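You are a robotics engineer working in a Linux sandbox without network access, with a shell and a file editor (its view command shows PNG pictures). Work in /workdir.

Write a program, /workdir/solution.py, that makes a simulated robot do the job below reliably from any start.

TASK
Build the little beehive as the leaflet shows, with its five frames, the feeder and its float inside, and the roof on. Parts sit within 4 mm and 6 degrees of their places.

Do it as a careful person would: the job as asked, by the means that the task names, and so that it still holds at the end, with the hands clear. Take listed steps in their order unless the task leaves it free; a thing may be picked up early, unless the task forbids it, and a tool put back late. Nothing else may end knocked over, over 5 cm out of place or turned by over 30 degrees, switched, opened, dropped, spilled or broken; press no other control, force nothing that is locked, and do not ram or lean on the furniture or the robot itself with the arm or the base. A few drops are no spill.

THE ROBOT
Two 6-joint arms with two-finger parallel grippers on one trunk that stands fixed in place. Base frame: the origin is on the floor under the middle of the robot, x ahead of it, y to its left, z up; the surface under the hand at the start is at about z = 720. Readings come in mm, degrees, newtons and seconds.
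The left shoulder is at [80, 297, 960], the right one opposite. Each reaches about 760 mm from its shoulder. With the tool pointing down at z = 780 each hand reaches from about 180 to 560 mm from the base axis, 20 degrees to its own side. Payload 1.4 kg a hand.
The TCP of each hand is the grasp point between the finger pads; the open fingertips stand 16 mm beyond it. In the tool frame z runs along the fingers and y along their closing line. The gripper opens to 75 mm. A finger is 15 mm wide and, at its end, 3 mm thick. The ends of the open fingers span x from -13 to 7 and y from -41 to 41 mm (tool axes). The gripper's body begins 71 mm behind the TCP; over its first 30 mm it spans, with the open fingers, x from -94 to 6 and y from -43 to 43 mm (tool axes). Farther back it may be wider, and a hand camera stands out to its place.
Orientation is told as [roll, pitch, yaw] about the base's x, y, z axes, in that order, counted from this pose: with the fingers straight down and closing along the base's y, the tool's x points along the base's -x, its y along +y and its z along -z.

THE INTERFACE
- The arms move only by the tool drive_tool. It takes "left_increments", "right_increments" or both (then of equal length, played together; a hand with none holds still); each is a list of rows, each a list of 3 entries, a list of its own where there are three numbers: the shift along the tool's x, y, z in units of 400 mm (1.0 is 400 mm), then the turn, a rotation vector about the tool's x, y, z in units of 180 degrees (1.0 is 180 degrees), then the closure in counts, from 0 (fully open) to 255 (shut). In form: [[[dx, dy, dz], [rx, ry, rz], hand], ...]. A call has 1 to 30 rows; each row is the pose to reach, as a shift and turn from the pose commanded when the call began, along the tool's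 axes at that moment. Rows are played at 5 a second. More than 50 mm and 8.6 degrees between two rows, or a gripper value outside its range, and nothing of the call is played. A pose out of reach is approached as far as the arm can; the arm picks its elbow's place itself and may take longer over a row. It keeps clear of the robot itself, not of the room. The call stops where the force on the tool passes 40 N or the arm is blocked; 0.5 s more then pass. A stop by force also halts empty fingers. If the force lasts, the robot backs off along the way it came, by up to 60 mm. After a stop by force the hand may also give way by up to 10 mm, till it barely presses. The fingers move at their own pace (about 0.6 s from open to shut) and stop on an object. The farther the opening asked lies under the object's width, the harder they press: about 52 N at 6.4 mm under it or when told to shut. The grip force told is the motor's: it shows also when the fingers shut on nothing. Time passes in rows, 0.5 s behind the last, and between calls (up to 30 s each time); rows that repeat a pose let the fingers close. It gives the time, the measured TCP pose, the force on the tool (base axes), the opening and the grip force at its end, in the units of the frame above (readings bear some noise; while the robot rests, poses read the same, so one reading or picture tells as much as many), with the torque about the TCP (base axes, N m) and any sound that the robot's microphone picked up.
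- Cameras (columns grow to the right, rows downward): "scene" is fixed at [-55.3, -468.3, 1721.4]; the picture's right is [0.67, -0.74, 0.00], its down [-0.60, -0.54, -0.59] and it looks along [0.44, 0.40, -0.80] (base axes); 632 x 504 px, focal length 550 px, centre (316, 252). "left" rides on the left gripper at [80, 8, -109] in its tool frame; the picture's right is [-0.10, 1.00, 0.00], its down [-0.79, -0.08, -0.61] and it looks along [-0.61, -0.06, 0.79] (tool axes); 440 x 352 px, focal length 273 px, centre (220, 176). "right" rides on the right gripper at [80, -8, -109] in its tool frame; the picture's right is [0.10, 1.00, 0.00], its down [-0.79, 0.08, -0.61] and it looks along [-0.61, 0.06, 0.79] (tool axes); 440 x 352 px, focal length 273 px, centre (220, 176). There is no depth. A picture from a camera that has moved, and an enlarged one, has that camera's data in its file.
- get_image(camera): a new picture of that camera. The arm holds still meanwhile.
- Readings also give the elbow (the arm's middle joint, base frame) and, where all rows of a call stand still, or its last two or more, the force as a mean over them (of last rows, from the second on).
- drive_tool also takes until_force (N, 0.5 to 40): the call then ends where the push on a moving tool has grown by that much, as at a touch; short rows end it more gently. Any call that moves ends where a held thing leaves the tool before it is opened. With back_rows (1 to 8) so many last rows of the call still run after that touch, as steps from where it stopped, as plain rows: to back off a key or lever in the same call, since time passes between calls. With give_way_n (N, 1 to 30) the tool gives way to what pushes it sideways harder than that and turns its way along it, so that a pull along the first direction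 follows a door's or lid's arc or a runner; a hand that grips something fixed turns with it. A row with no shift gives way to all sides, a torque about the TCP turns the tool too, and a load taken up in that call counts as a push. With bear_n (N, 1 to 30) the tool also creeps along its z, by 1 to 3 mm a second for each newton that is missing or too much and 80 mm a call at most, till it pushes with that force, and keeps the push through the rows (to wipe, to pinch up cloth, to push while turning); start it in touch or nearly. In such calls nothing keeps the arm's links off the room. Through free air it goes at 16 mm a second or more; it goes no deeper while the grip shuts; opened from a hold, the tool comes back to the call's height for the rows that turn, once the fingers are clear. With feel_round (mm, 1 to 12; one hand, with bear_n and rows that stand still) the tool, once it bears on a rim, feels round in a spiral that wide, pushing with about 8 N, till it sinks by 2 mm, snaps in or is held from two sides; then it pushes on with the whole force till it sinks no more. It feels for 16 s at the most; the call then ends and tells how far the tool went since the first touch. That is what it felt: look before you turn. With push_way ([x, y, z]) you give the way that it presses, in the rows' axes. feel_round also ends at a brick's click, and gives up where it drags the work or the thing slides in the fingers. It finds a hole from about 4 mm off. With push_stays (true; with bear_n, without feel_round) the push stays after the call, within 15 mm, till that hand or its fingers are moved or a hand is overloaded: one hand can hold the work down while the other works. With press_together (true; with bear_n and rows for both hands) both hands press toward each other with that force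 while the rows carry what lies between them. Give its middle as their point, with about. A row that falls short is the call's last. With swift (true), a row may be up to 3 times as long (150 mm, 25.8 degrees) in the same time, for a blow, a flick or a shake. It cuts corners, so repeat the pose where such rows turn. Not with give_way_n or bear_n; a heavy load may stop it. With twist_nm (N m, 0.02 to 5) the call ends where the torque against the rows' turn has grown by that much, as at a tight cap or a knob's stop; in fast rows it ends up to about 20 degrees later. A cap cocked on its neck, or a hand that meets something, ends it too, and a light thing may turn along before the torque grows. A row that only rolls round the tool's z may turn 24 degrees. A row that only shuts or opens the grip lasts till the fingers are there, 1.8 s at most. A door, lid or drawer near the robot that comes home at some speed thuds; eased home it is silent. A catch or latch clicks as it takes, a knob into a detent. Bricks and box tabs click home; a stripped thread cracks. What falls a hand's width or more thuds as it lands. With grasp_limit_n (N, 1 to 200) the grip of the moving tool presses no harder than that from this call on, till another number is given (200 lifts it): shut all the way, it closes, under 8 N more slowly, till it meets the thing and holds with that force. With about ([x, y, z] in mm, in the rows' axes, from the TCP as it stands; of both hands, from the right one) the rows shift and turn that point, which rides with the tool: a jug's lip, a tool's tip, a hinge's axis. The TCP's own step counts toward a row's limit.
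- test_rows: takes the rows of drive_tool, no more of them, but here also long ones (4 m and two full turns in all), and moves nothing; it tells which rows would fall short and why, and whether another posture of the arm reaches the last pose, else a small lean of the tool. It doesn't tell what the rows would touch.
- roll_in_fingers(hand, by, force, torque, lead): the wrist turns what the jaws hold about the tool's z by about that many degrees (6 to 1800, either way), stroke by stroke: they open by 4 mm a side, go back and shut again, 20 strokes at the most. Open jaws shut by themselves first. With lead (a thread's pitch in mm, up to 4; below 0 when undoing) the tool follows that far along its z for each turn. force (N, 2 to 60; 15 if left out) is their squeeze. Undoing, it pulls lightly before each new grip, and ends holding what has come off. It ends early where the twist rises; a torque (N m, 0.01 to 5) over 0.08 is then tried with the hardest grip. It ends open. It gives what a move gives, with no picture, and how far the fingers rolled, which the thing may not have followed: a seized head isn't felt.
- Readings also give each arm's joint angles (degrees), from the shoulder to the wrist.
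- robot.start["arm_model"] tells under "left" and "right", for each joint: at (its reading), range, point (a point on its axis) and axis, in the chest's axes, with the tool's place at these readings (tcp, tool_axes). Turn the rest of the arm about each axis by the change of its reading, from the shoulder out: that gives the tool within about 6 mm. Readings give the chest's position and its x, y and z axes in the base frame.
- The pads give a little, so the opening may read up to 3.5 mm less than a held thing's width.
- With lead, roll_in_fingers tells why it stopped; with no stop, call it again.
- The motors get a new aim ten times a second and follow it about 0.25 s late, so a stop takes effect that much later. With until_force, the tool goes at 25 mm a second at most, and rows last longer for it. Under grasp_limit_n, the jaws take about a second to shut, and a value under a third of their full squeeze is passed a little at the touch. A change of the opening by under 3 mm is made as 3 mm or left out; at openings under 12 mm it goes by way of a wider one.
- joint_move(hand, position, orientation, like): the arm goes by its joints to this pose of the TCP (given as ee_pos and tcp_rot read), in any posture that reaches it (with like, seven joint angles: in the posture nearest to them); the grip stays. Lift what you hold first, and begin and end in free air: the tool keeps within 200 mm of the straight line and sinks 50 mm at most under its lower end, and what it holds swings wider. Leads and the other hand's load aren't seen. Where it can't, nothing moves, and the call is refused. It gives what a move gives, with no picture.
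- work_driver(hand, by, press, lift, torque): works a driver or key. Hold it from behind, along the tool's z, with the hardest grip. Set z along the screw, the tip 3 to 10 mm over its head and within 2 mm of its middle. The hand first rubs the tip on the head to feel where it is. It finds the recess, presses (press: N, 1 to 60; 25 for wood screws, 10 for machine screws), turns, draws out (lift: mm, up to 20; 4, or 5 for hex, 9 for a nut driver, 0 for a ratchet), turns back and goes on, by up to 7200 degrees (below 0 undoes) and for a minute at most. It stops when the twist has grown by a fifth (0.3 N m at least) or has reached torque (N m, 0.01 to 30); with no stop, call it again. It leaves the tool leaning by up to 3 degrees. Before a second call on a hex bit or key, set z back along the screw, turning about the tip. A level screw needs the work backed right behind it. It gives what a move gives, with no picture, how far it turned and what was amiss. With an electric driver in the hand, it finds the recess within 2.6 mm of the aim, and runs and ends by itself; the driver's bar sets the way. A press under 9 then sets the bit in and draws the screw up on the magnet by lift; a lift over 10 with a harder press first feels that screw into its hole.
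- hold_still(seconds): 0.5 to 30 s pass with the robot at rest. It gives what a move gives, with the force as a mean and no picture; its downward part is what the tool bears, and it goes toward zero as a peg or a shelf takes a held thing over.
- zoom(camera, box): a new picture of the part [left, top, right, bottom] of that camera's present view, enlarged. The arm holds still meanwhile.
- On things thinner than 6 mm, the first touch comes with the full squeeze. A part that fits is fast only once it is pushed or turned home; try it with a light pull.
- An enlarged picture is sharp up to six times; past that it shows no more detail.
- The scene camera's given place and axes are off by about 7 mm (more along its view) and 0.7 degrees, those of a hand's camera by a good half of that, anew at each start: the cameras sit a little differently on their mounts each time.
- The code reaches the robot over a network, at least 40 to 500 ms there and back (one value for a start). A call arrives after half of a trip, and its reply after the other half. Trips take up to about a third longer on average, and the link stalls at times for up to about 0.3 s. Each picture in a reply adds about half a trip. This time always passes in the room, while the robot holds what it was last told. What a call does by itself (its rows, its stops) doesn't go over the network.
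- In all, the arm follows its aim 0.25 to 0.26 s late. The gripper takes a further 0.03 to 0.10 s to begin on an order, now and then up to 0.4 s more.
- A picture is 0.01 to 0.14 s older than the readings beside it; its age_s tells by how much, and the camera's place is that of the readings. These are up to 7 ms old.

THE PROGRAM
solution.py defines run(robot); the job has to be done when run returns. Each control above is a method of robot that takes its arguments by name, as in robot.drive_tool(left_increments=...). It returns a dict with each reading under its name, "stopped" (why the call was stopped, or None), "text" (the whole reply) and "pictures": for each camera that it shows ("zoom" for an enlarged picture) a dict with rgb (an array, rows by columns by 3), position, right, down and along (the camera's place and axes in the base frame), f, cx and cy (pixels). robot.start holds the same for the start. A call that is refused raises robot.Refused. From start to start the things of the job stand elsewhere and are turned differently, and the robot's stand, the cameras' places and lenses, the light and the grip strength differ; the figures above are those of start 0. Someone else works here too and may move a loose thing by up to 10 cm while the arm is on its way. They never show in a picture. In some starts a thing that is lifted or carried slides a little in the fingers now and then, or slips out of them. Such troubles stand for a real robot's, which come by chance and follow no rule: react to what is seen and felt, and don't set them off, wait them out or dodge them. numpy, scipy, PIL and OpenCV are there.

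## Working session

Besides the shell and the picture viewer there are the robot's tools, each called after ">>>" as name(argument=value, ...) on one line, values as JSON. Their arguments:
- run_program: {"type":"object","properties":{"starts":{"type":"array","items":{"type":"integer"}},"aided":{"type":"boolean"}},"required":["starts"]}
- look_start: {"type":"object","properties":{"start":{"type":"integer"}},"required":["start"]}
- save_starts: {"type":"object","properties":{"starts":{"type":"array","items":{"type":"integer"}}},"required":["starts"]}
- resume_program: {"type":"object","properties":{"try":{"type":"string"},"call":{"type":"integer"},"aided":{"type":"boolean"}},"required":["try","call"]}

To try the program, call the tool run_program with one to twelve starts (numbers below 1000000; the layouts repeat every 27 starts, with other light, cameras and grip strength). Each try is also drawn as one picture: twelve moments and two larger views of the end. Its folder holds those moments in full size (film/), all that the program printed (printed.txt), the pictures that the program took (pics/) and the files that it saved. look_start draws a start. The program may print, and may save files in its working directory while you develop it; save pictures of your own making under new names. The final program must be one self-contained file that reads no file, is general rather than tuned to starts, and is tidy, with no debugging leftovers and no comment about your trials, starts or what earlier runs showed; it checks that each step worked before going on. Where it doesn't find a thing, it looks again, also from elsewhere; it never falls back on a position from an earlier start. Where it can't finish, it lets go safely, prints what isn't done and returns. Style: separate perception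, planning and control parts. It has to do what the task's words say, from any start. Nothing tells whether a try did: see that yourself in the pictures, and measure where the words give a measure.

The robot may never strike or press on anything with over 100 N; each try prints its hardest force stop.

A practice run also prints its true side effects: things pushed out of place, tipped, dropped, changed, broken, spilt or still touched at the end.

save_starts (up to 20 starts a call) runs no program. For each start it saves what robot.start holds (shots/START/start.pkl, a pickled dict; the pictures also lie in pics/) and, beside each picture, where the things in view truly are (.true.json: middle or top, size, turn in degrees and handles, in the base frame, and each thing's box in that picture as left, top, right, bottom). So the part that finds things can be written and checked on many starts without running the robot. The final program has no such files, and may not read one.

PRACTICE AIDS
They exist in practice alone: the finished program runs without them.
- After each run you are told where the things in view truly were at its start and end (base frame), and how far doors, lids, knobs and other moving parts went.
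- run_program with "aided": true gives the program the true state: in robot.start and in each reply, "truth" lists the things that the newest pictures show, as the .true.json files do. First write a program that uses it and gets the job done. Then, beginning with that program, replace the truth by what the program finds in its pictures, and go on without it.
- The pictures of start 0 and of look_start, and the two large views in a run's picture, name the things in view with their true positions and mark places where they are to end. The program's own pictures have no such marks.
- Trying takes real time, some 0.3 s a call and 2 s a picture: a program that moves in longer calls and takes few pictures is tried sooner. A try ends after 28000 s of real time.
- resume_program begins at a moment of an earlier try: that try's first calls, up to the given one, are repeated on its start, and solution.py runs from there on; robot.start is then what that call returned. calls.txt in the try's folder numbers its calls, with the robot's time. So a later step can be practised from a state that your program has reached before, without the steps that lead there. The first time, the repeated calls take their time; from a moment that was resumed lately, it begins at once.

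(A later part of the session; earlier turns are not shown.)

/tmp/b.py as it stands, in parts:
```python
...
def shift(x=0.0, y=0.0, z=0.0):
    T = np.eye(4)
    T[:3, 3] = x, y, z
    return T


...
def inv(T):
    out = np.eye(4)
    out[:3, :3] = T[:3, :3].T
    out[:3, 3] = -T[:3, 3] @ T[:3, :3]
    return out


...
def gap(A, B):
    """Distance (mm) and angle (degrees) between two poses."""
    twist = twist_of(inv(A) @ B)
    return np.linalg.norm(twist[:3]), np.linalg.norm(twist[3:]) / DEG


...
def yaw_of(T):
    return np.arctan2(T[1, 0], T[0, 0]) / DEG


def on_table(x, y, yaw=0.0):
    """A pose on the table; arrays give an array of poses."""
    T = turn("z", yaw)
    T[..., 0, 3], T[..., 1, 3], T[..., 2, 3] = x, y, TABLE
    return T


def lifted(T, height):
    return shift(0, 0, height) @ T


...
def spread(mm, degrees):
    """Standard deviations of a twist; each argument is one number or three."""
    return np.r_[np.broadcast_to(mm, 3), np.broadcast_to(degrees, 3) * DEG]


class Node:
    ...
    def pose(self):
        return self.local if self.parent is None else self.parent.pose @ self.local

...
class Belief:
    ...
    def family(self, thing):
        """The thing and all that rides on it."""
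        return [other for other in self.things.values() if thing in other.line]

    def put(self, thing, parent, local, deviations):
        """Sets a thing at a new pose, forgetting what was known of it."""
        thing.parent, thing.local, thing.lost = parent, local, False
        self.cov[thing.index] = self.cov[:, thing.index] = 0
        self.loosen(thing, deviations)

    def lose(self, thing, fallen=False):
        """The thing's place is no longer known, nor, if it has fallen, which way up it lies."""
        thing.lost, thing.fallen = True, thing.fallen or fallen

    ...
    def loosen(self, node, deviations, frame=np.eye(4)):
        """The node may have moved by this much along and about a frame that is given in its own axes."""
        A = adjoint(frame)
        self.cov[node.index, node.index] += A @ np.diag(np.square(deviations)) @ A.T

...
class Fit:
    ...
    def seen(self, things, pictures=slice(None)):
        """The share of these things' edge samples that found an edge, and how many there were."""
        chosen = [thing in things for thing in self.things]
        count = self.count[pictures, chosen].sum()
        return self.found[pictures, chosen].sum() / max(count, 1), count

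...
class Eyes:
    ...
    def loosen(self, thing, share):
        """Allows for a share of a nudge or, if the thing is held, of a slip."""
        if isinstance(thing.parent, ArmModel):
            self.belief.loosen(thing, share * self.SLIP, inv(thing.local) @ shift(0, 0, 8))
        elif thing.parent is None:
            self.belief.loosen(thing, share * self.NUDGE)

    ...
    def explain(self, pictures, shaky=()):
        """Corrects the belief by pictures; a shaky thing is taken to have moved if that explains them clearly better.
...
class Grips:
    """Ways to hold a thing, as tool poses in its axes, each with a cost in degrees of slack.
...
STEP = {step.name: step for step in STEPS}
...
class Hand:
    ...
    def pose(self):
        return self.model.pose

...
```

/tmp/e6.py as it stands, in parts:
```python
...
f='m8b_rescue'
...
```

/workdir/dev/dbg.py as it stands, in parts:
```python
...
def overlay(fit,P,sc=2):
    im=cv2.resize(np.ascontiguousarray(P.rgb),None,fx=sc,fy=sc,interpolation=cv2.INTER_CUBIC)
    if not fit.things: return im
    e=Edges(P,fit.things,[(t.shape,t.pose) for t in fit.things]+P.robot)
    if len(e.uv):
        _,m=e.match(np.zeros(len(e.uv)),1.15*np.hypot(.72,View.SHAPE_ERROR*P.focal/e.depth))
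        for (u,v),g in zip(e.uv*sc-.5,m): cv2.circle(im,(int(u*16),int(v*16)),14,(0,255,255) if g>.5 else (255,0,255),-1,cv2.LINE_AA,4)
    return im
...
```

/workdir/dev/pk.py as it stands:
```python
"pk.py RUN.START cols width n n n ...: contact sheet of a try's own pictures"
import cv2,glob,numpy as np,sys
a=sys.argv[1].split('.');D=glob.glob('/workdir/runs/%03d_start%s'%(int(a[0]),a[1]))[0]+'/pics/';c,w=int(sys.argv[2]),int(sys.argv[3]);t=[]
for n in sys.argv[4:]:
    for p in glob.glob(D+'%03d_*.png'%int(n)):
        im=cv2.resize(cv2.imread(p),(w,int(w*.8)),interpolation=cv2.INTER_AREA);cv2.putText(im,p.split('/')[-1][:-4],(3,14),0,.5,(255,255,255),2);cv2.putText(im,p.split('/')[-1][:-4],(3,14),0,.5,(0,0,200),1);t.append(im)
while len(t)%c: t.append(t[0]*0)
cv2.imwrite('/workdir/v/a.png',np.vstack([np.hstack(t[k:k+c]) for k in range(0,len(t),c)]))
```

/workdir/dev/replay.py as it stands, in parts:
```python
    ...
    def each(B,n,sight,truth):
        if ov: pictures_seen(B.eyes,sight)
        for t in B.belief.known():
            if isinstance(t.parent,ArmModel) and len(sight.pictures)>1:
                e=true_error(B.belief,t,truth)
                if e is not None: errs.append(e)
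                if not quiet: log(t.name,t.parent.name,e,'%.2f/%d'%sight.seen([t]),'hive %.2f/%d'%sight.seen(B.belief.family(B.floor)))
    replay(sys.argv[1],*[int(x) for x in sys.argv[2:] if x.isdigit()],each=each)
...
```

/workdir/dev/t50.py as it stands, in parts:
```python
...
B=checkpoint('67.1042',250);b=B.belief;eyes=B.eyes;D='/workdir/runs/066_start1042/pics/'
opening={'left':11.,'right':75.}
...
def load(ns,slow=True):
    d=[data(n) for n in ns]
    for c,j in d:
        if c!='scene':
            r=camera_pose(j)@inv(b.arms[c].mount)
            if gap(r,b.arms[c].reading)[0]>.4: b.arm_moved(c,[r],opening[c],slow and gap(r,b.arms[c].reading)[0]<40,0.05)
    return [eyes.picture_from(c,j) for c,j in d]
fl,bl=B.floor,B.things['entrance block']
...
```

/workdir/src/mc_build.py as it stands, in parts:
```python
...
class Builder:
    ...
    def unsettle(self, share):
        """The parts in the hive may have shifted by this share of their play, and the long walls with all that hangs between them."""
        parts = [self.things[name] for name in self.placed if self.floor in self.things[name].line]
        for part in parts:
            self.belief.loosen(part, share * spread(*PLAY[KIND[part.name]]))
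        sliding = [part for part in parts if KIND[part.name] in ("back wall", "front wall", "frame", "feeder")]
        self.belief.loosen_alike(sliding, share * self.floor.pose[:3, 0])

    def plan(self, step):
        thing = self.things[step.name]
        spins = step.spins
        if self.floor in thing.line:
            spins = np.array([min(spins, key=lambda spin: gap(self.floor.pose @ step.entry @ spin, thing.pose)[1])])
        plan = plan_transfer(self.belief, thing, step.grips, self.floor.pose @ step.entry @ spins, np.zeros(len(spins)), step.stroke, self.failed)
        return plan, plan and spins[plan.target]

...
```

```bash
cd /workdir; ls runs/066_start1042 | head; cat runs/066_start1042/pics/342_left.json; echo; cat runs/066_start1042/pics/343_zoom.json; echo; ls runs/066_start1042/pics | head -60 | tr '\n' ' '; echo; head -40 runs/066_start1042/calls.txt | tr '\n' ';'; echo; cat dev/lab.py; cat src/m9_hand.py
```

```text
audit.txt
calls.txt
film
film.png
pics
printed.txt
solution.py
{"position": [320.7, 216.7, 896.9], "right": [0.0633, 0.8999, -0.4314], "down": [0.842, 0.1839, 0.5072], "along": [0.5358, -0.3954, -0.7461], "f": 273.4, "cx": 220.0, "cy": 176.0, "age_s": 0.028}
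{"position": [284.8, -176.4, 1103.2], "right": [-0.1253, 0.6806, 0.722], "down": [0.8147, -0.3447, 0.4664], "along": [0.5662, 0.6466, -0.5112], "f": 875.0, "cx": 262.7, "cy": 518.7, "age_s": 0.037}
000_left.json 000_left.png 000_right.json 000_right.png 000_scene.json 000_scene.png 004_scene.json 004_scene.png 007_right.json 007_right.png 010_left.json 010_left.png 013_left.json 013_left.png 015_right.json 015_right.png 018_left.json 018_left.png 020_right.json 020_right.png 023_left.json 023_left.png 025_left.json 025_left.png 031_scene.json 031_scene.png 033_right.json 033_right.png 036_left.json 036_left.png 038_left.json 038_left.png 041_left.json 041_left.png 045_scene.json 045_scene.png 048_left.json 048_left.png 051_right.json 051_right.png 053_right.json 053_right.png 056_left.json 056_left.png 058_right.json 058_right.png 061_left.json 061_left.png 063_left.json 063_left.png 066_right.json 066_right.png 070_left.json 070_left.png 072_left.json 072_left.png 074_left.json 074_left.png 078_right.json 078_right.png 
1 2.9 s drive_tool;2 7.5 s drive_tool;3 7.6 s get_image;4 15.6 s drive_tool;5 15.7 s get_image;6 21.7 s drive_tool;7 21.8 s get_image;8 28.4 s drive_tool;9 28.4 s get_image;10 31.7 s drive_tool;11 31.8 s get_image;12 35.6 s drive_tool;13 35.6 s get_image;14 40.3 s drive_tool;15 40.4 s get_image;16 45.3 s drive_tool;17 45.4 s get_image;18 49.4 s drive_tool;19 49.5 s get_image;20 56.4 s drive_tool;21 58.1 s drive_tool;22 62.4 s drive_tool;23 62.5 s get_image;24 67.3 s drive_tool;25 67.4 s get_image;26 72.0 s drive_tool;27 72.1 s get_image;28 74.1 s drive_tool;29 74.2 s get_image;30 77.7 s drive_tool;31 77.8 s get_image;32 82.7 s drive_tool;33 85.1 s drive_tool;34 85.2 s get_image;35 92.2 s drive_tool;36 92.3 s get_image;37 98.7 s drive_tool;38 98.8 s get_image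;39 101.6 s drive_tool;40 101.7 s get_image;
"harness for experiments: logs calls, saves overlays, checkpoints, records belief operations for offline replay"
from dbg import *
import builtins,time,os,traceback,io
def log(*a):
    with open('log.txt' if LIVE[0] else '/dev/stdout','a') as o: print(ROBOT[0].n,*[' '.join('%.1f'%v for v in x) if isinstance(x,np.ndarray) else x for x in a],file=o)
builtins.log=log;builtins.tw=tw
from mc_build import *
import mc_build,mb_handle,sys
sys.modules['mb_build']=mc_build
mc_build.print=mb_handle.print=lambda *a:(log('PRINT',*a),LIVE[0] and builtins.print(ROBOT[0].n,*a))
READS=('head pan','joints allow','_mean force','stops so far','joints al','_ee_pos','_tcp_rot','_force:','_ft_torque','_grip_width','_joint','_elbow','time:','chest','truth')
class Logged:
    def __init__(s,robot): s.r=robot;s.n=0;s.start=robot.start;s.Refused=robot.Refused;s.truth=[];s.pics=0
    def __getattr__(s,k):
        f=getattr(s.r,k)
        def g(**a):
            s.n+=1;s.last=r=f(**a)
            if k=='drive_tool':
                s.truth=[];side='left' if 'left_increments' in a else 'right';extra=[l for l in r['text'].split('\n') if not any(w in l[:26] for w in READS) and l!=r['stopped']]
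                with open('looks.txt','a') as o: print(s.n,'drive',side,len(a[side+'_increments']),r[side+'_ee_pos'],r[side+'_force'],r[side+'_grip_width'],r['stopped'] or '',extra,file=o)
                if r['stopped'] or extra: log('!!',(r['stopped'] or '')[:110],extra)
            else: s.truth+=r.get('truth') or []
            return r
        return g
ROBOT=[None];DEPTH=[0];LIVE=[True]
class Names(pickle.Pickler):
    def persistent_id(s,o):
        if isinstance(o,Node): return ('node',o.name)
        if isinstance(o,ArmModel): return ('arm',o.name)
        if isinstance(o,Shape): return ('shape',next(k for k in SHAPES if SHAPES[k] is o))
        if isinstance(o,Picture): return ('pic',o.camera.name,cv2.imencode('.png',np.ascontiguousarray(o.rgb),[cv2.IMWRITE_PNG_COMPRESSION,1])[1].tobytes(),o.focal,tuple(o.centre),tuple(o.table_colour))
TRUE={'floor':'hive floor','end wall':'hive end wall','back wall':'hive back wall','front wall':'hive front wall','runner':'notched runner','frame':'comb frame','feeder':'syrup feeder','float':'feeder float','cork':'feed hole cork','roof':'hive roof'}
def true_error(belief,thing,truth):
    "estimated minus true place of the thing's middle in the hive, in the thing's axes"
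    F=[u for u in truth if u['name']=='hive floor'];c=[np.array(u['centre']) for u in truth if u['name']==TRUE.get(KIND[thing.name],thing.name)]
    if not F or not c: return None
    fl=belief.things['floor'];T=on_table(*F[0]['centre'][:2],F[0]['yaw'])@shift(0,19.1,0);L=inv(fl.pose)@thing.pose
    e=min((moved(L,thing.shape.middle)-moved(inv(T),p) for p in c),key=np.linalg.norm)
    return e@L[:3,:3] if np.linalg.norm(e)<25 else None
LASTF=[]
def true_place(B,s,truth):
    "true offset of a part from its place, in the hive's axes"
    F=[u for u in truth if u['name']=='hive floor'];c=[u for u in truth if u['name']==TRUE.get(KIND[s.name],s.name)]
    F=F or LASTF;LASTF[:]=F[:1]
    if not F or not c: return None
    T=on_table(*F[0]['centre'][:2],F[0]['yaw'])@shift(0,19.1,0);m=moved(s.place,(0,0,14) if s.name=='crown board' else SHAPES[KIND[s.name]].middle)
    u=min(c,key=lambda u:np.linalg.norm(moved(inv(T),u['centre'])-m))
    return np.r_[moved(inv(T),u['centre'])-m,(u['yaw']-F[0]['yaw']+45)%90-45,u['tilt']]
def pictures_seen(eyes,sight):
    n=ROBOT[0].n;os.makedirs('ov',exist_ok=True)
    f=sight
    for k,P in enumerate(f.pictures):
        m=n-len(f.pictures)+1+k
        cv2.imwrite(f'ov/{m:04d}.jpg',overlay(f,P,1.5 if P.size[0]<500 else 1.0444)[...,::-1],[cv2.IMWRITE_JPEG_QUALITY,90])
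        with open('looks.txt','a') as o: print(m,P.camera.name,round(P.focal),' '.join(f'{t.name}:{q/c:.2f}/{c:.0f}' for t,q,c in zip(f.things,f.found[k],f.count[k]) if c>5),file=o)
def recorded(cls,name):
    f=getattr(cls,name)
    def g(self,*a,**k):
        top=LIVE[0] and ROBOT[0] and not DEPTH[0]
        if top:
            with open('ops.bin','ab') as o: Names(o).dump((ROBOT[0].n,cls.__name__,name,a,k,ROBOT[0].truth if name in('explain','choose') else None))
        DEPTH[0]+=1
        try: r=f(self,*a,**k)
        finally: DEPTH[0]-=1
        if top and name=='explain' and OVERLAYS[0]: pictures_seen(self,r)
        if top and name=='choose' and OVERLAYS[0]: s=self.belief.snapshot();pictures_seen(self,Fit(self.belief,a[0]));self.belief.restore(s)
        return r
    setattr(cls,name,g)
OVERLAYS=[True]
for n in 'put lose loosen loosen_alike attach observe arm_moved reframe'.split(): recorded(Belief,n)
for n in 'explain find loosen settle_front choose measure_platform'.split(): recorded(Eyes,n)
def blame(b,sp,tool,full=False):
    pts=sp.points(tool);name=lambda f:next((t.name for t in b.things.values() if t.shape is f[0] and np.allclose(t.pose,f[1])),{id(POSTS):'posts',id(BACKDROP):'backdrop',id(TABLE_TOP[0]):'table'}.get(id(f[0]),'arm'))
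    r,f=min(((clearance(pts,[f],30),f) for f in sp.fixed+sp.other_arm),key=lambda x:x[0]);k=f[0].distance(moved(inv(f[1]),pts)).argmin()
    return name(f)+('/hand' if k<len(sp.bare_hand) else '/load' if k<len(sp.hand) else '/link')+(' %.1f at %s'%(r,moved(inv(tool),pts[k]).round()) if full else '')
def start_no(): return int(os.getcwd().split('start')[-1].split('_')[0])
def wire(B,r):
    for o in (B.eyes,*B.hands.values()): o.robot=r
def save(B,name):
    r=ROBOT[0];wire(B,None);pickle.dump((r.n,B),open(f'cp{r.n}.pkl','wb'));wire(B,r);log('==',name,'t=%.0f'%(time.time()-T0[0]))
def folder(run):
    "run: 23 or '23.4' (run.start)"
    a=str(run).split('.');return sorted(glob.glob('/workdir/runs/%03d_start%s'%(int(a[0]),a[1] if a[1:] else '*')))[0]
def checkpoint(run,call):
    n,B=pickle.load(open(folder(run)+'/cp%d.pkl'%call,'rb'))
    for t in B.belief.things.values():
        t.fallen=getattr(t,'fallen',False);same=[s for n,s in SHAPES.items() if t.name in SMALL and n.startswith(t.name) and np.allclose(s.bounds,t.shape.bounds,atol=.7) and np.allclose(s.points.mean(0),t.shape.points.mean(0),atol=1.5)]
        t.shape=PLATFORM if t.name=='platform' else same[0] if same else SHAPES[KIND.get(t.name,t.name)]
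    for t in B.belief.nodes: t.fallen=getattr(t,'fallen',False)
    for h in B.hands.values(): h.force=np.zeros(3)
    return B
def load(robot,path):
    B=checkpoint(*path);r=ROBOT[0]=Logged(robot);r.n=path[1];wire(B,r);T0[0]=time.time()
    return B
T0=[time.time()]
def begin(robot,resume=None):
    if resume: return load(robot,resume)
    B=Builder(Logged(robot));ROBOT[0]=B.eyes.robot;save(B,'start');B.scout.survey()
    L=true_layout(start_no())
    log('survey',' '.join('%s %.0f/%.0f;'%(n,gap(L[n],B.belief.things[n].pose)[0],(yaw_of(inv(L[n])@B.belief.things[n].pose)+(90 if n!='floor' else 180))%(180 if n!='floor' else 360)-(90 if n!='floor' else 180)) for n in L))
    return B
def main(robot,resume=None,until=None,first=None):
    B=begin(robot,resume)
    if first: first(B)
    for k,s in enumerate(ORDER):
        again=s in ORDER[:k]
        if resume and s.name in B.placed and not again: continue
        if not again: save(B,s.name)
        if s.name==until: break
        try: B.do(s)
        except Exception as e:
            log(traceback.format_exc());print(ROBOT[0].n,'FAILED',s.name,repr(e));save(B,'failed')
            for c in ('scene','left','right'): B.eyes.explain([B.eyes.take(c)])
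            return
        if not again: log('TRUE',s.name,true_place(B,s,ROBOT[0].truth))
    B.leave()
    print('done')
    return B
from m8b_rescue import *

# ======================================================================================
# Control 1: one arm
# ======================================================================================


class Trouble(Exception):
    """A step didn't go as planned."""


class NoWay(Trouble):
    """An arm can't get where it should."""


class Blocked(NoWay):
    """The robot has kept one arm from coming nearer to the other."""


class Lost(Trouble):
    """A thing doesn't show, wherever it is looked for."""


class Dropped(Trouble):
    """A part has slipped out of the fingers."""


class Hand:
    """Moves one arm by true poses of its tool and keeps the belief up with it."""

    FAST, SLOW, CREEP = (45.0, 8.0), (14.0, 3.0), (3.0, 0.8)
    FELL_SHORT = "it fell short"

    def __init__(self, robot, belief, side):
        self.robot, self.belief, self.side, self.model = robot, belief, side, belief.arms[side]
        self.command = self.model.reading
        self.closure, self.load, self.hold = 0, None, 0.0
        self.last_miss, self.force = np.zeros(6), np.zeros(3)

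    @property
    def pose(self):
        return self.model.pose

    @property
    def opening(self):
        return self.model.opening

    @property
    def has_dropped(self):
        return self.load is not None and self.opening < max(self.hold - 3, self.hold / 2)

    def space(self):
        return Space(self.belief, self.side, self.opening, self.load, self.load and inv(self.load.local))

    def _play(self, commands, slow, jolt, **options):
        """Plays commanded poses; returns why the robot stopped, if it did."""
        for first in range(0, len(commands), 30):
            chunk = commands[first:first + 30]
            twists = [twist_of(inv(self.command) @ T) for T in chunk]
            rows = [[(t[:3] / 400).tolist(), (t[3:] / np.pi).tolist(), self.closure] for t in twists]
            try:
                reply = self.robot.drive_tool(**{self.side + "_increments": rows}, **options)
            except self.robot.Refused as refusal:
                raise Trouble(f"a move was refused: {refusal}") from refusal
            reading, self.force = tool_reading(reply, self.side), np.array(reply[self.side + "_force"])
            stopped = reply["stopped"]
            halted = bool(stopped) or "out of reach" in reply["text"]  # the robot then counts rows from where the arm is
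            passed = [reading] if stopped else chunk[:-1] + [reading]
            self.belief.arm_moved(self.side, passed, reply[self.side + "_grip_width"], slow and not stopped, jolt)
            self.command = reading if halted else chunk[-1]
            if self.has_dropped:
                raise Dropped(f"the {self.load.name} has slipped out of the fingers")
            if "meet the other arm" in reply["text"]:
                raise Blocked(f"the other arm is in the {self.side} hand's way")
            if stopped or ("bear_n" not in options and gap(reading, chunk[-1])[0] > 25):
                return stopped or self.FELL_SHORT
        return None

    def _commands(self, legs):
        commands, last = [self.command], self.pose
        for goal, pace in legs:
            for T in between(last, goal, 25, 5):
                commands += between(commands[-1], self.model.command_for(T), *pace)
            last = goal
        return commands[1:]

    def move(self, *legs, jolt=0.0, **options):
        """Goes straight to each of these poses in turn; a leg is a pose and a pace."""
        return self._play(self._commands(legs), True, jolt, **options)

    def lower(self, tool):
        """Comes down to a pose from above, ending at a touch if the way is long; tells whether it got there."""
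        guard = {"until_force": 12} if self.pose[2, 3] - tool[2, 3] > 14 else {}
        stopped = self.move((lifted(tool, 7), self.SLOW), (tool, self.CREEP), **guard)
        return not stopped and self.pose[2, 3] - tool[2, 3] < 10

    def learn(self, share):
        """After a move in free air: counts later rows from nearer to where the arm came to rest, the more so where it sticks."""
        miss = twist_of(inv(self.command) @ self.model.reading)
        stuck = miss * self.last_miss > 0.6 * self.last_miss ** 2
        self.command, self.last_miss = self.command @ step(np.where(stuck, max(share, 0.7), share) * miss), miss

    def grip(self, opening, *legs):
        """Opens or shuts the fingers, and then goes on at once along these legs."""
        before, self.closure = self.closure, int(round(255 * (1 - np.clip(opening, 0, 75) / 75)))
        if legs:
            self._play([self.command] * 2 + self._commands(legs), True, 0.1)
        elif self.closure != before:
            self._play([self.command] * 3, True, 0.05)

    def bear(self, force, feel=None):
        """Creeps straight down till it pushes with this force; with feel (mm) it seeks an opening that far around."""
        options, before = {} if feel is None else {"feel_round": feel}, self.model.reading[:3, 3]
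        way = self.command[:3, :3].T @ (self.model.command_for(lifted(self.pose, -30))[:3, 3] - before)
        command = self.command.copy()
        if not self._play([self.command] * (1 if feel else 5), True, 0.1, bear_n=force, push_way=(way / np.linalg.norm(way)).tolist(), **options):
            command[:3, 3] = self.model.reading[:3, 3] - [0, 0, force / 2]
            self.command = command

    def rise(self, height):
        """Goes straight up, as far as the arm reaches."""
        self.move((highest(self.model, self.pose, self.pose[2, 3] + height), self.SLOW), jolt=0.1)

    def drag(self, tools):
        """Leads what the fingers hold over the bench through these poses, aiming ahead by as much as friction holds it back.

        Tells whether it got through; either way the arm ends without strain.
        """
        lead, jammed = np.zeros(3), False  # x, y and yaw
        for goal in tools:
            for _ in range(3):
                aim = shift(*goal[:3, 3] + [*lead[:2], 0]) @ turn("z", lead[2]) @ shift(*-goal[:3, 3]) @ goal
                stopped = self.move((aim, (8, 2.5)), jolt=0.05)
                miss = np.r_[(goal - self.pose)[:2, 3], yaw_of(goal @ inv(self.pose))]
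                lead += 0.75 * miss
                if np.hypot(*miss[:2]) < 3 and abs(miss[2]) < 1.5:
                    break
                jammed = stopped or np.hypot(*self.force[:2]) > 13 or abs(lead[2]) > 14
                if jammed:
                    break
            if jammed:
                break
        self.move((self.pose, self.SLOW))
        return not jammed

    def travel(self, goal):
        for _ in range(2):
            way = self.space().route(self.pose, goal, persistent=True)
            if way is None:
                raise NoWay(f"no clear way for the {self.side} hand")
            rows, last = [], self.command
            commands = [self.model.command_for(T) for T in way]
            for command, following in zip(commands, commands[1:] + [None]):
                if following is None or (np.array(gap(last, following)) > self.FAST).any():
                    rows += between(last, command, *self.FAST)
                    last = command
            stopped = self._play(rows, False, 0.0)
            if not stopped:
                return self.learn(0.4)
            if stopped != self.FELL_SHORT or np.hypot(*self.force[:2]) > 13:
                break
            self.learn(1.0)
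        raise Trouble(f"the {self.side} hand didn't get where it was sent: {stopped}")
```

```bash
cd /workdir; ls runs/067_start1042/*.pkl; grep -n "==\|site\|slid\|plan\|TRUE" runs/067_start1042/log.txt | head -40; python3 dev/pk.py 66.1042 5 350 251 254 256 282 287 290 293 296 297 298 300 301 303 304 306 307 309 310 313 322; sed -n 215,281p runs/066_start1042/calls.txt | tr '\n' ';'
```

```text
runs/067_start1042/cp0.pkl
runs/067_start1042/cp151.pkl
runs/067_start1042/cp185.pkl
runs/067_start1042/cp219.pkl
runs/067_start1042/cp250.pkl
runs/067_start1042/cp294.pkl
runs/067_start1042/cp68.pkl
1:0 == start t=0
8:68 == end wall 1 t=172
9:68 site 4 372.0 56.0 -105.2 ['cork']
14:105 slid floor -2.1 -0.1 0.0 -0.0 -0.0 0.5
15:105 plan end wall 1 left 7
30:151 TRUE end wall 1 -0.2 2.1 -0.2 0.0 0.0
31:151 == end wall 2 t=347
32:151 plan end wall 2 left 6
44:185 TRUE end wall 2 0.4 1.2 -0.2 1.0 0.0
45:185 == back wall t=408
46:185 plan back wall left 71
57:219 TRUE back wall 0.2 -0.8 -0.2 0.0 0.0
58:219 == front wall t=472
59:219 plan front wall left 2
69:250 TRUE front wall 1.1 0.3 -0.2 0.0 0.0
70:250 == entrance block t=538
71:250 plan entrance block left 39
83:294 TRUE entrance block 0.4 2.1 0.3 0.0 0.0
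84:294 == runner 1 t=601
215 392.8 s drive_tool;216 396.8 s drive_tool;217 396.9 s get_image;218 398.1 s drive_tool;219 399.7 s drive_tool;220 399.8 s get_image;221 401.3 s drive_tool;222 401.4 s get_image;223 402.9 s drive_tool;224 403.7 s drive_tool;225 404.5 s drive_tool;226 405.5 s drive_tool;227 406.9 s drive_tool;228 407.7 s drive_tool;229 408.9 s drive_tool;230 410.1 s drive_tool;231 411.4 s drive_tool;232 412.6 s drive_tool;233 413.8 s drive_tool;234 415.1 s drive_tool;235 416.3 s drive_tool;236 417.5 s drive_tool;237 418.7 s drive_tool;238 419.9 s drive_tool;239 421.1 s drive_tool;240 422.3 s drive_tool;241 423.5 s drive_tool;242 425.0 s drive_tool;243 426.4 s drive_tool;244 427.2 s drive_tool;245 428.6 s drive_tool;246 430.0 s drive_tool;247 430.1 s get_image;248 435.9 s drive_tool;249 437.3 s drive_tool;250 440.3 s drive_tool;251 440.4 s get_image;252 441.3 s drive_tool;253 442.9 s drive_tool;254 443.0 s get_image;255 444.4 s drive_tool;256 446.8 s drive_tool;257 446.9 s get_image;258 449.2 s drive_tool;259 450.3 s drive_tool;260 450.4 s get_image;261 450.5 s zoom;262 450.7 s zoom;263 452.7 s drive_tool;264 452.8 s get_image;265 452.9 s zoom;266 454.6 s drive_tool;267 454.7 s get_image;268 454.8 s zoom;269 456.4 s drive_tool;270 456.5 s get_image;271 456.6 s zoom;272 458.1 s drive_tool;273 458.2 s get_image;274 458.4 s zoom;275 463.6 s drive_tool;276 463.6 s get_image;277 463.8 s zoom;278 465.5 s drive_tool;279 465.6 s get_image;280 465.8 s zoom;281 467.5 s drive_tool;
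```

View /workdir/v/a.png

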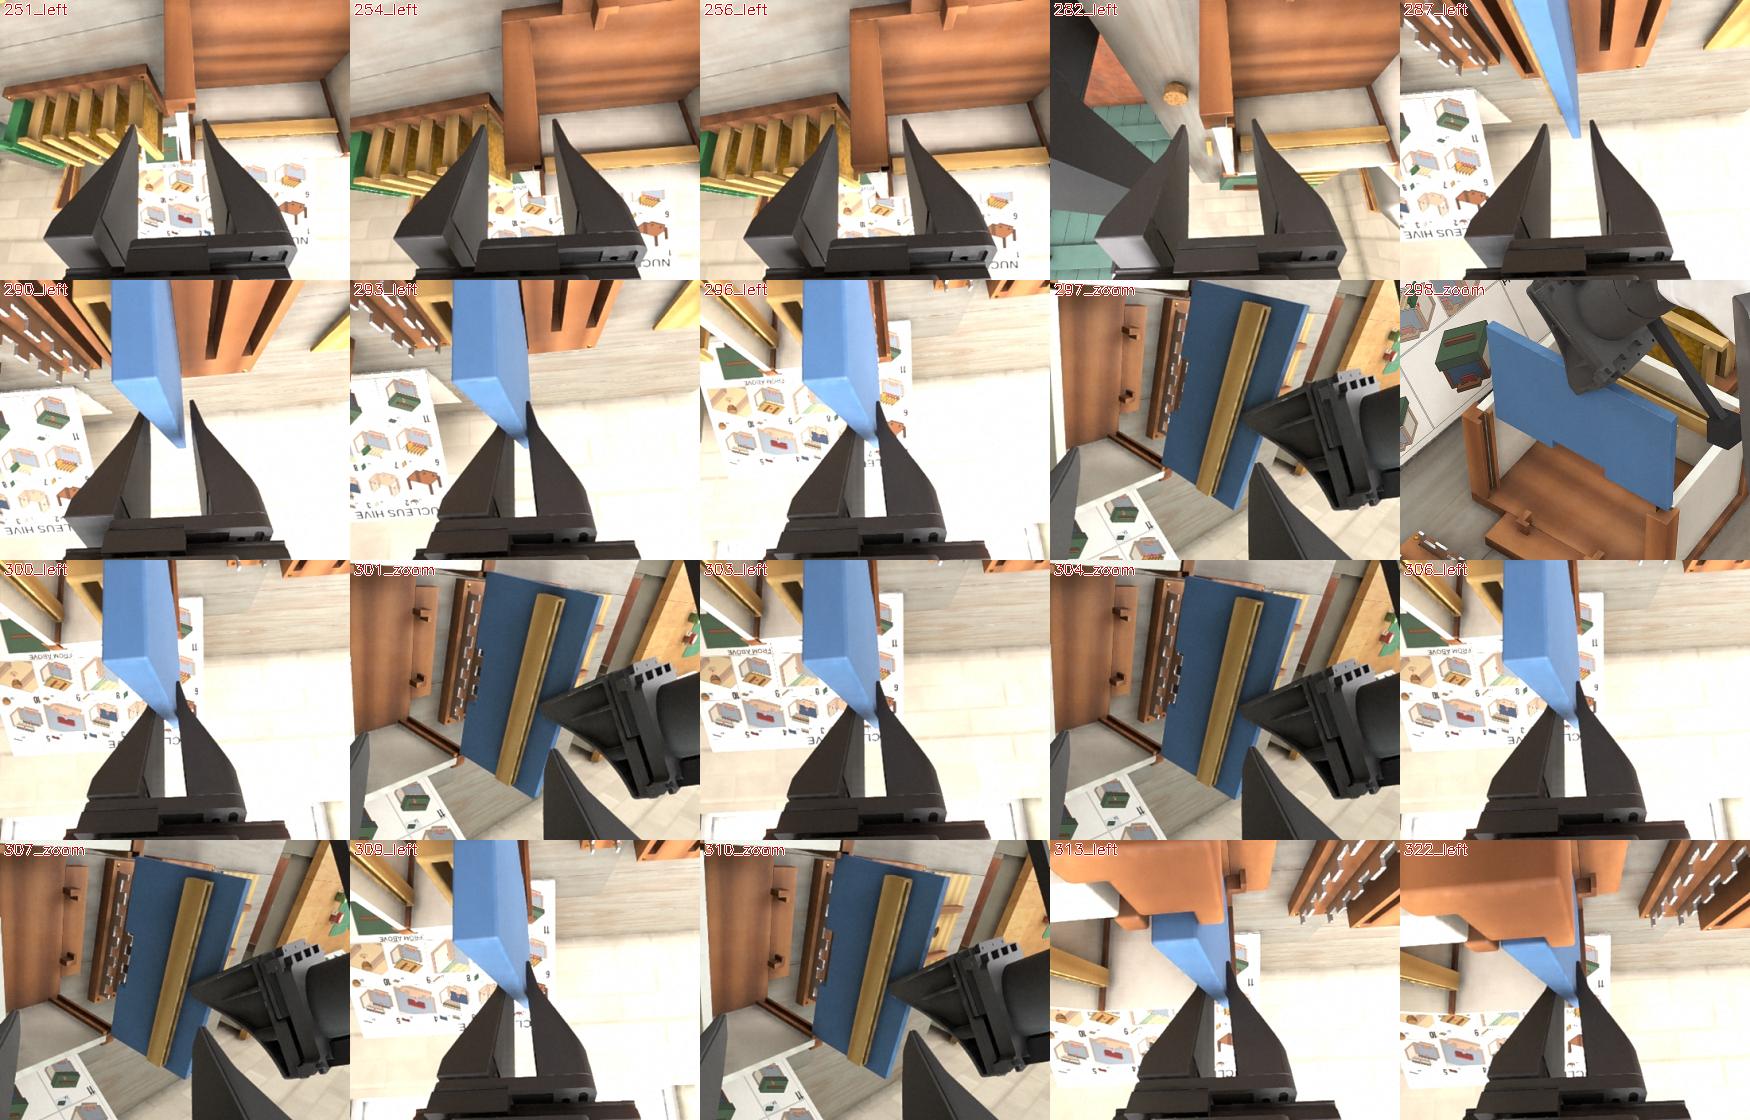

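```bash
cd /workdir/dev; export OMP_NUM_THREADS=1; cat > t52.py <<'E'
from t50 import *
for n in ('float','cork'): b.lose(B.things[n])
b.put(fl,None,on_table(410.6,42.1,-178),eyes.NUDGE+eyes.LEVEL);B.unsettle(1.);b.lose(bl)
opening['left']=20;eyes.explain(load([325,326,327]))
T=on_table(256,223.3,-117.7);b.put(bl,None,T,spread((1,1,0),(0,0,1))+eyes.LEVEL)
st=STEP['entrance block'];B.failed=[]
for dx in (-14.5,0,14.5):
    bl.local=T@shift(dx)
    p,spin=B.plan(st);print('dx',dx,'plan',p.side,p.grip,tw(p.held),p.target)
bl.local=T;opening['left']=32
for n in (330,333,335):
    P=load([n]);f=eyes.explain(P,[bl] if n==330 else []);print(n,'tool in block',tw(inv(bl.pose)@b.arms['left'].pose),' '.join(f'{t.name}:{q/c:.2f}/{c:.0f}' for t,q,c in zip(f.things,f.found[0],f.count[0]) if c>5))
E
timeout 500 python3 t52.py 2>&1 | tail; cd ..; python3 dev/pk.py 66.1042 4 440 0 4 7 10 13 15 18 20 23 25 31
```

```text
dx -14.5 plan left 13 [  0.  -0.  37. 180.  -0.  -0.] 0
dx 0 plan left 13 [  0.  -0.  37. 180.  -0.  -0.] 0
dx 14.5 plan left 13 [  0.  -0.  37. 180.  -0.  -0.] 0
330 tool in block [   0.16    4.77   78.2  -179.87   -0.11    0.94] wall rack:0.89/36 runner rack:0.93/39 runner 1:0.86/73 runner 2:0.83/73 floor:0.82/59 entrance block:0.87/59
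333 tool in block [  -0.18    2.57   34.99 -179.98    1.02   -0.22] wall rack:0.92/13 runner rack:0.93/28 runner 1:0.89/64 runner 2:0.80/39 floor:0.86/18 entrance block:0.78/73
335 tool in block [  0.63   0.28  34.26 179.87  -1.2    0.27] wall rack:0.93/13 runner rack:0.93/28 runner 1:0.88/66 runner 2:0.82/39 floor:0.82/17 entrance block:0.84/70
```

View /workdir/v/a.png

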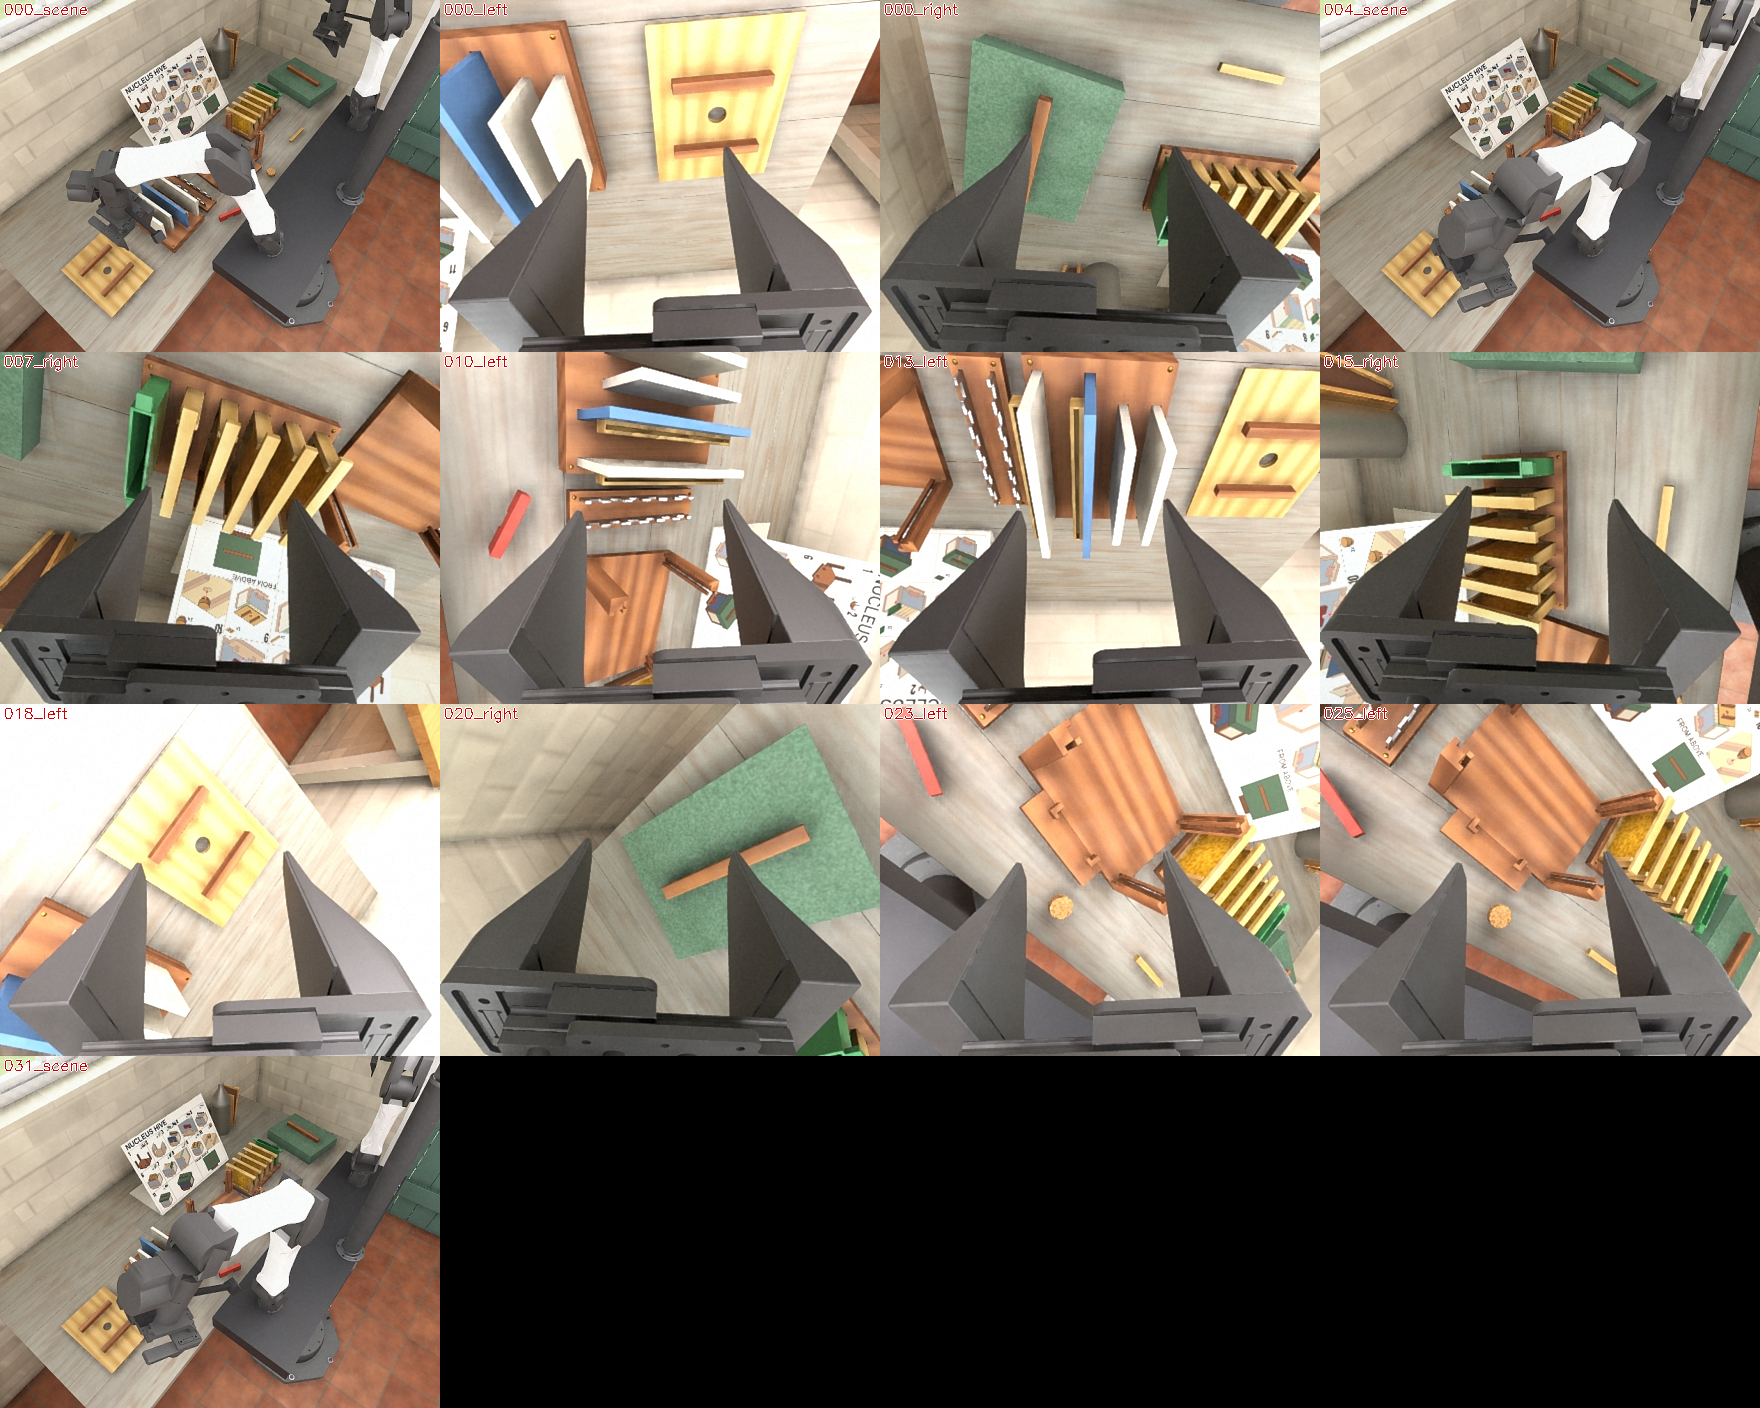

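```bash
cd /workdir/dev; export OMP_NUM_THREADS=1; cat > t53.py <<'E'
from t50 import *
for n in ('float','cork'): b.lose(B.things[n])
fw=B.things['front wall'];L=b.arms['left'];st=STEP['front wall']
b.put(fl,None,on_table(410.6,42.1,-178),eyes.NUDGE+eyes.LEVEL);B.unsettle(1.);b.lose(bl)
def rep(n,f):
    fam=b.family(fl)
    print(n,'floor',fl.pose[:2,3].round(1),round(yaw_of(fl.pose),1),'wall',tw(inv(fl.pose@st.place)@fw.pose).round(1),'hive %.2f/%d'%f.seen(fam),*['%.2f/%d'%f.seen(fam,k) for k in range(len(f.pictures))],'| wall %.2f/%d'%f.seen([fw]))
opening['left']=9
P=load([296,297,298])
G=Grips(10, 28, [shift(0, 0, 96)], (0, -25, 25, -50, 50))
k=min(range(len(G.held)),key=lambda k:sum(np.array(gap(L.pose@inv(G.held[k]),fl.pose@lifted(st.place,121)))*(1,3)));print('grip',k,tw(G.held[k]))
b.put(fw,L,inv(G.held[k]),spread((4,.5,4),(.5,3,.5)));rep(296,eyes.explain(P,[fw,fl]))
for n in (300,303,306,309,313,316,319,322):
    P=load([n,n+1]);u=.1*(n in (309,322));eyes.loosen(fw,u);eyes.loosen(fl,u);f=eyes.explain(P,[fw,fl]);rep(n,f)
    if n==322: cv2.imwrite('/workdir/v/a.png',np.hstack([overlay(f,p,2) for p in P])[...,::-1])
E
timeout 500 python3 t53.py 2>&1 | tail -30
```

```text
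grip 7 [-10.28   0.   108.26   0.   140.     0.  ]
296 floor [410.7  41.5] -177.8 wall [-11.8  -6.7 117.8   0.9   1.3  -1.9] hive 0.85/1122 0.79/249 0.85/286 0.88/587 | wall 0.85/779
300 floor [410.8  41.5] -177.8 wall [ -2.7   1.9 116.5   0.1   0.4   0. ] hive 0.83/478 0.81/227 0.85/251 | wall 0.86/505
303 floor [410.9  41.5] -177.8 wall [  0.7   0.8 119.3  -0.1  -0.4   0.2] hive 0.84/468 0.82/213 0.85/255 | wall 0.87/482
306 floor [411.   41.5] -177.9 wall [  1.    0.6 119.5  -0.2  -0.4   0.2] hive 0.83/477 0.80/219 0.86/258 | wall 0.87/484
309 floor [411.3  41.6] -177.9 wall [ -0.3  -0.2 107.3  -0.3   0.   -0. ] hive 0.83/523 0.79/227 0.86/296 | wall 0.87/503
313 floor [411.5  41.7] -177.8 wall [ 2.1 -0.6  4.3 -0.5 -0.2 -0. ] hive 0.82/609 0.76/269 0.87/340 | wall 0.86/431
316 floor [411.6  41.8] -177.9 wall [ 1.9 -0.7  4.6 -0.5 -0.4 -0.1] hive 0.85/605 0.80/266 0.88/339 | wall 0.87/434
319 floor [411.6  41.9] -177.9 wall [ 1.2 -0.6  3.3 -0.5 -0.4 -0.2] hive 0.83/600 0.79/260 0.85/340 | wall 0.87/430
322 floor [411.6  42.3] -178.0 wall [ 1.5 -0.7  0.  -0.5 -0.1 -0.1] hive 0.84/609 0.79/254 0.88/355 | wall 0.87/420
```

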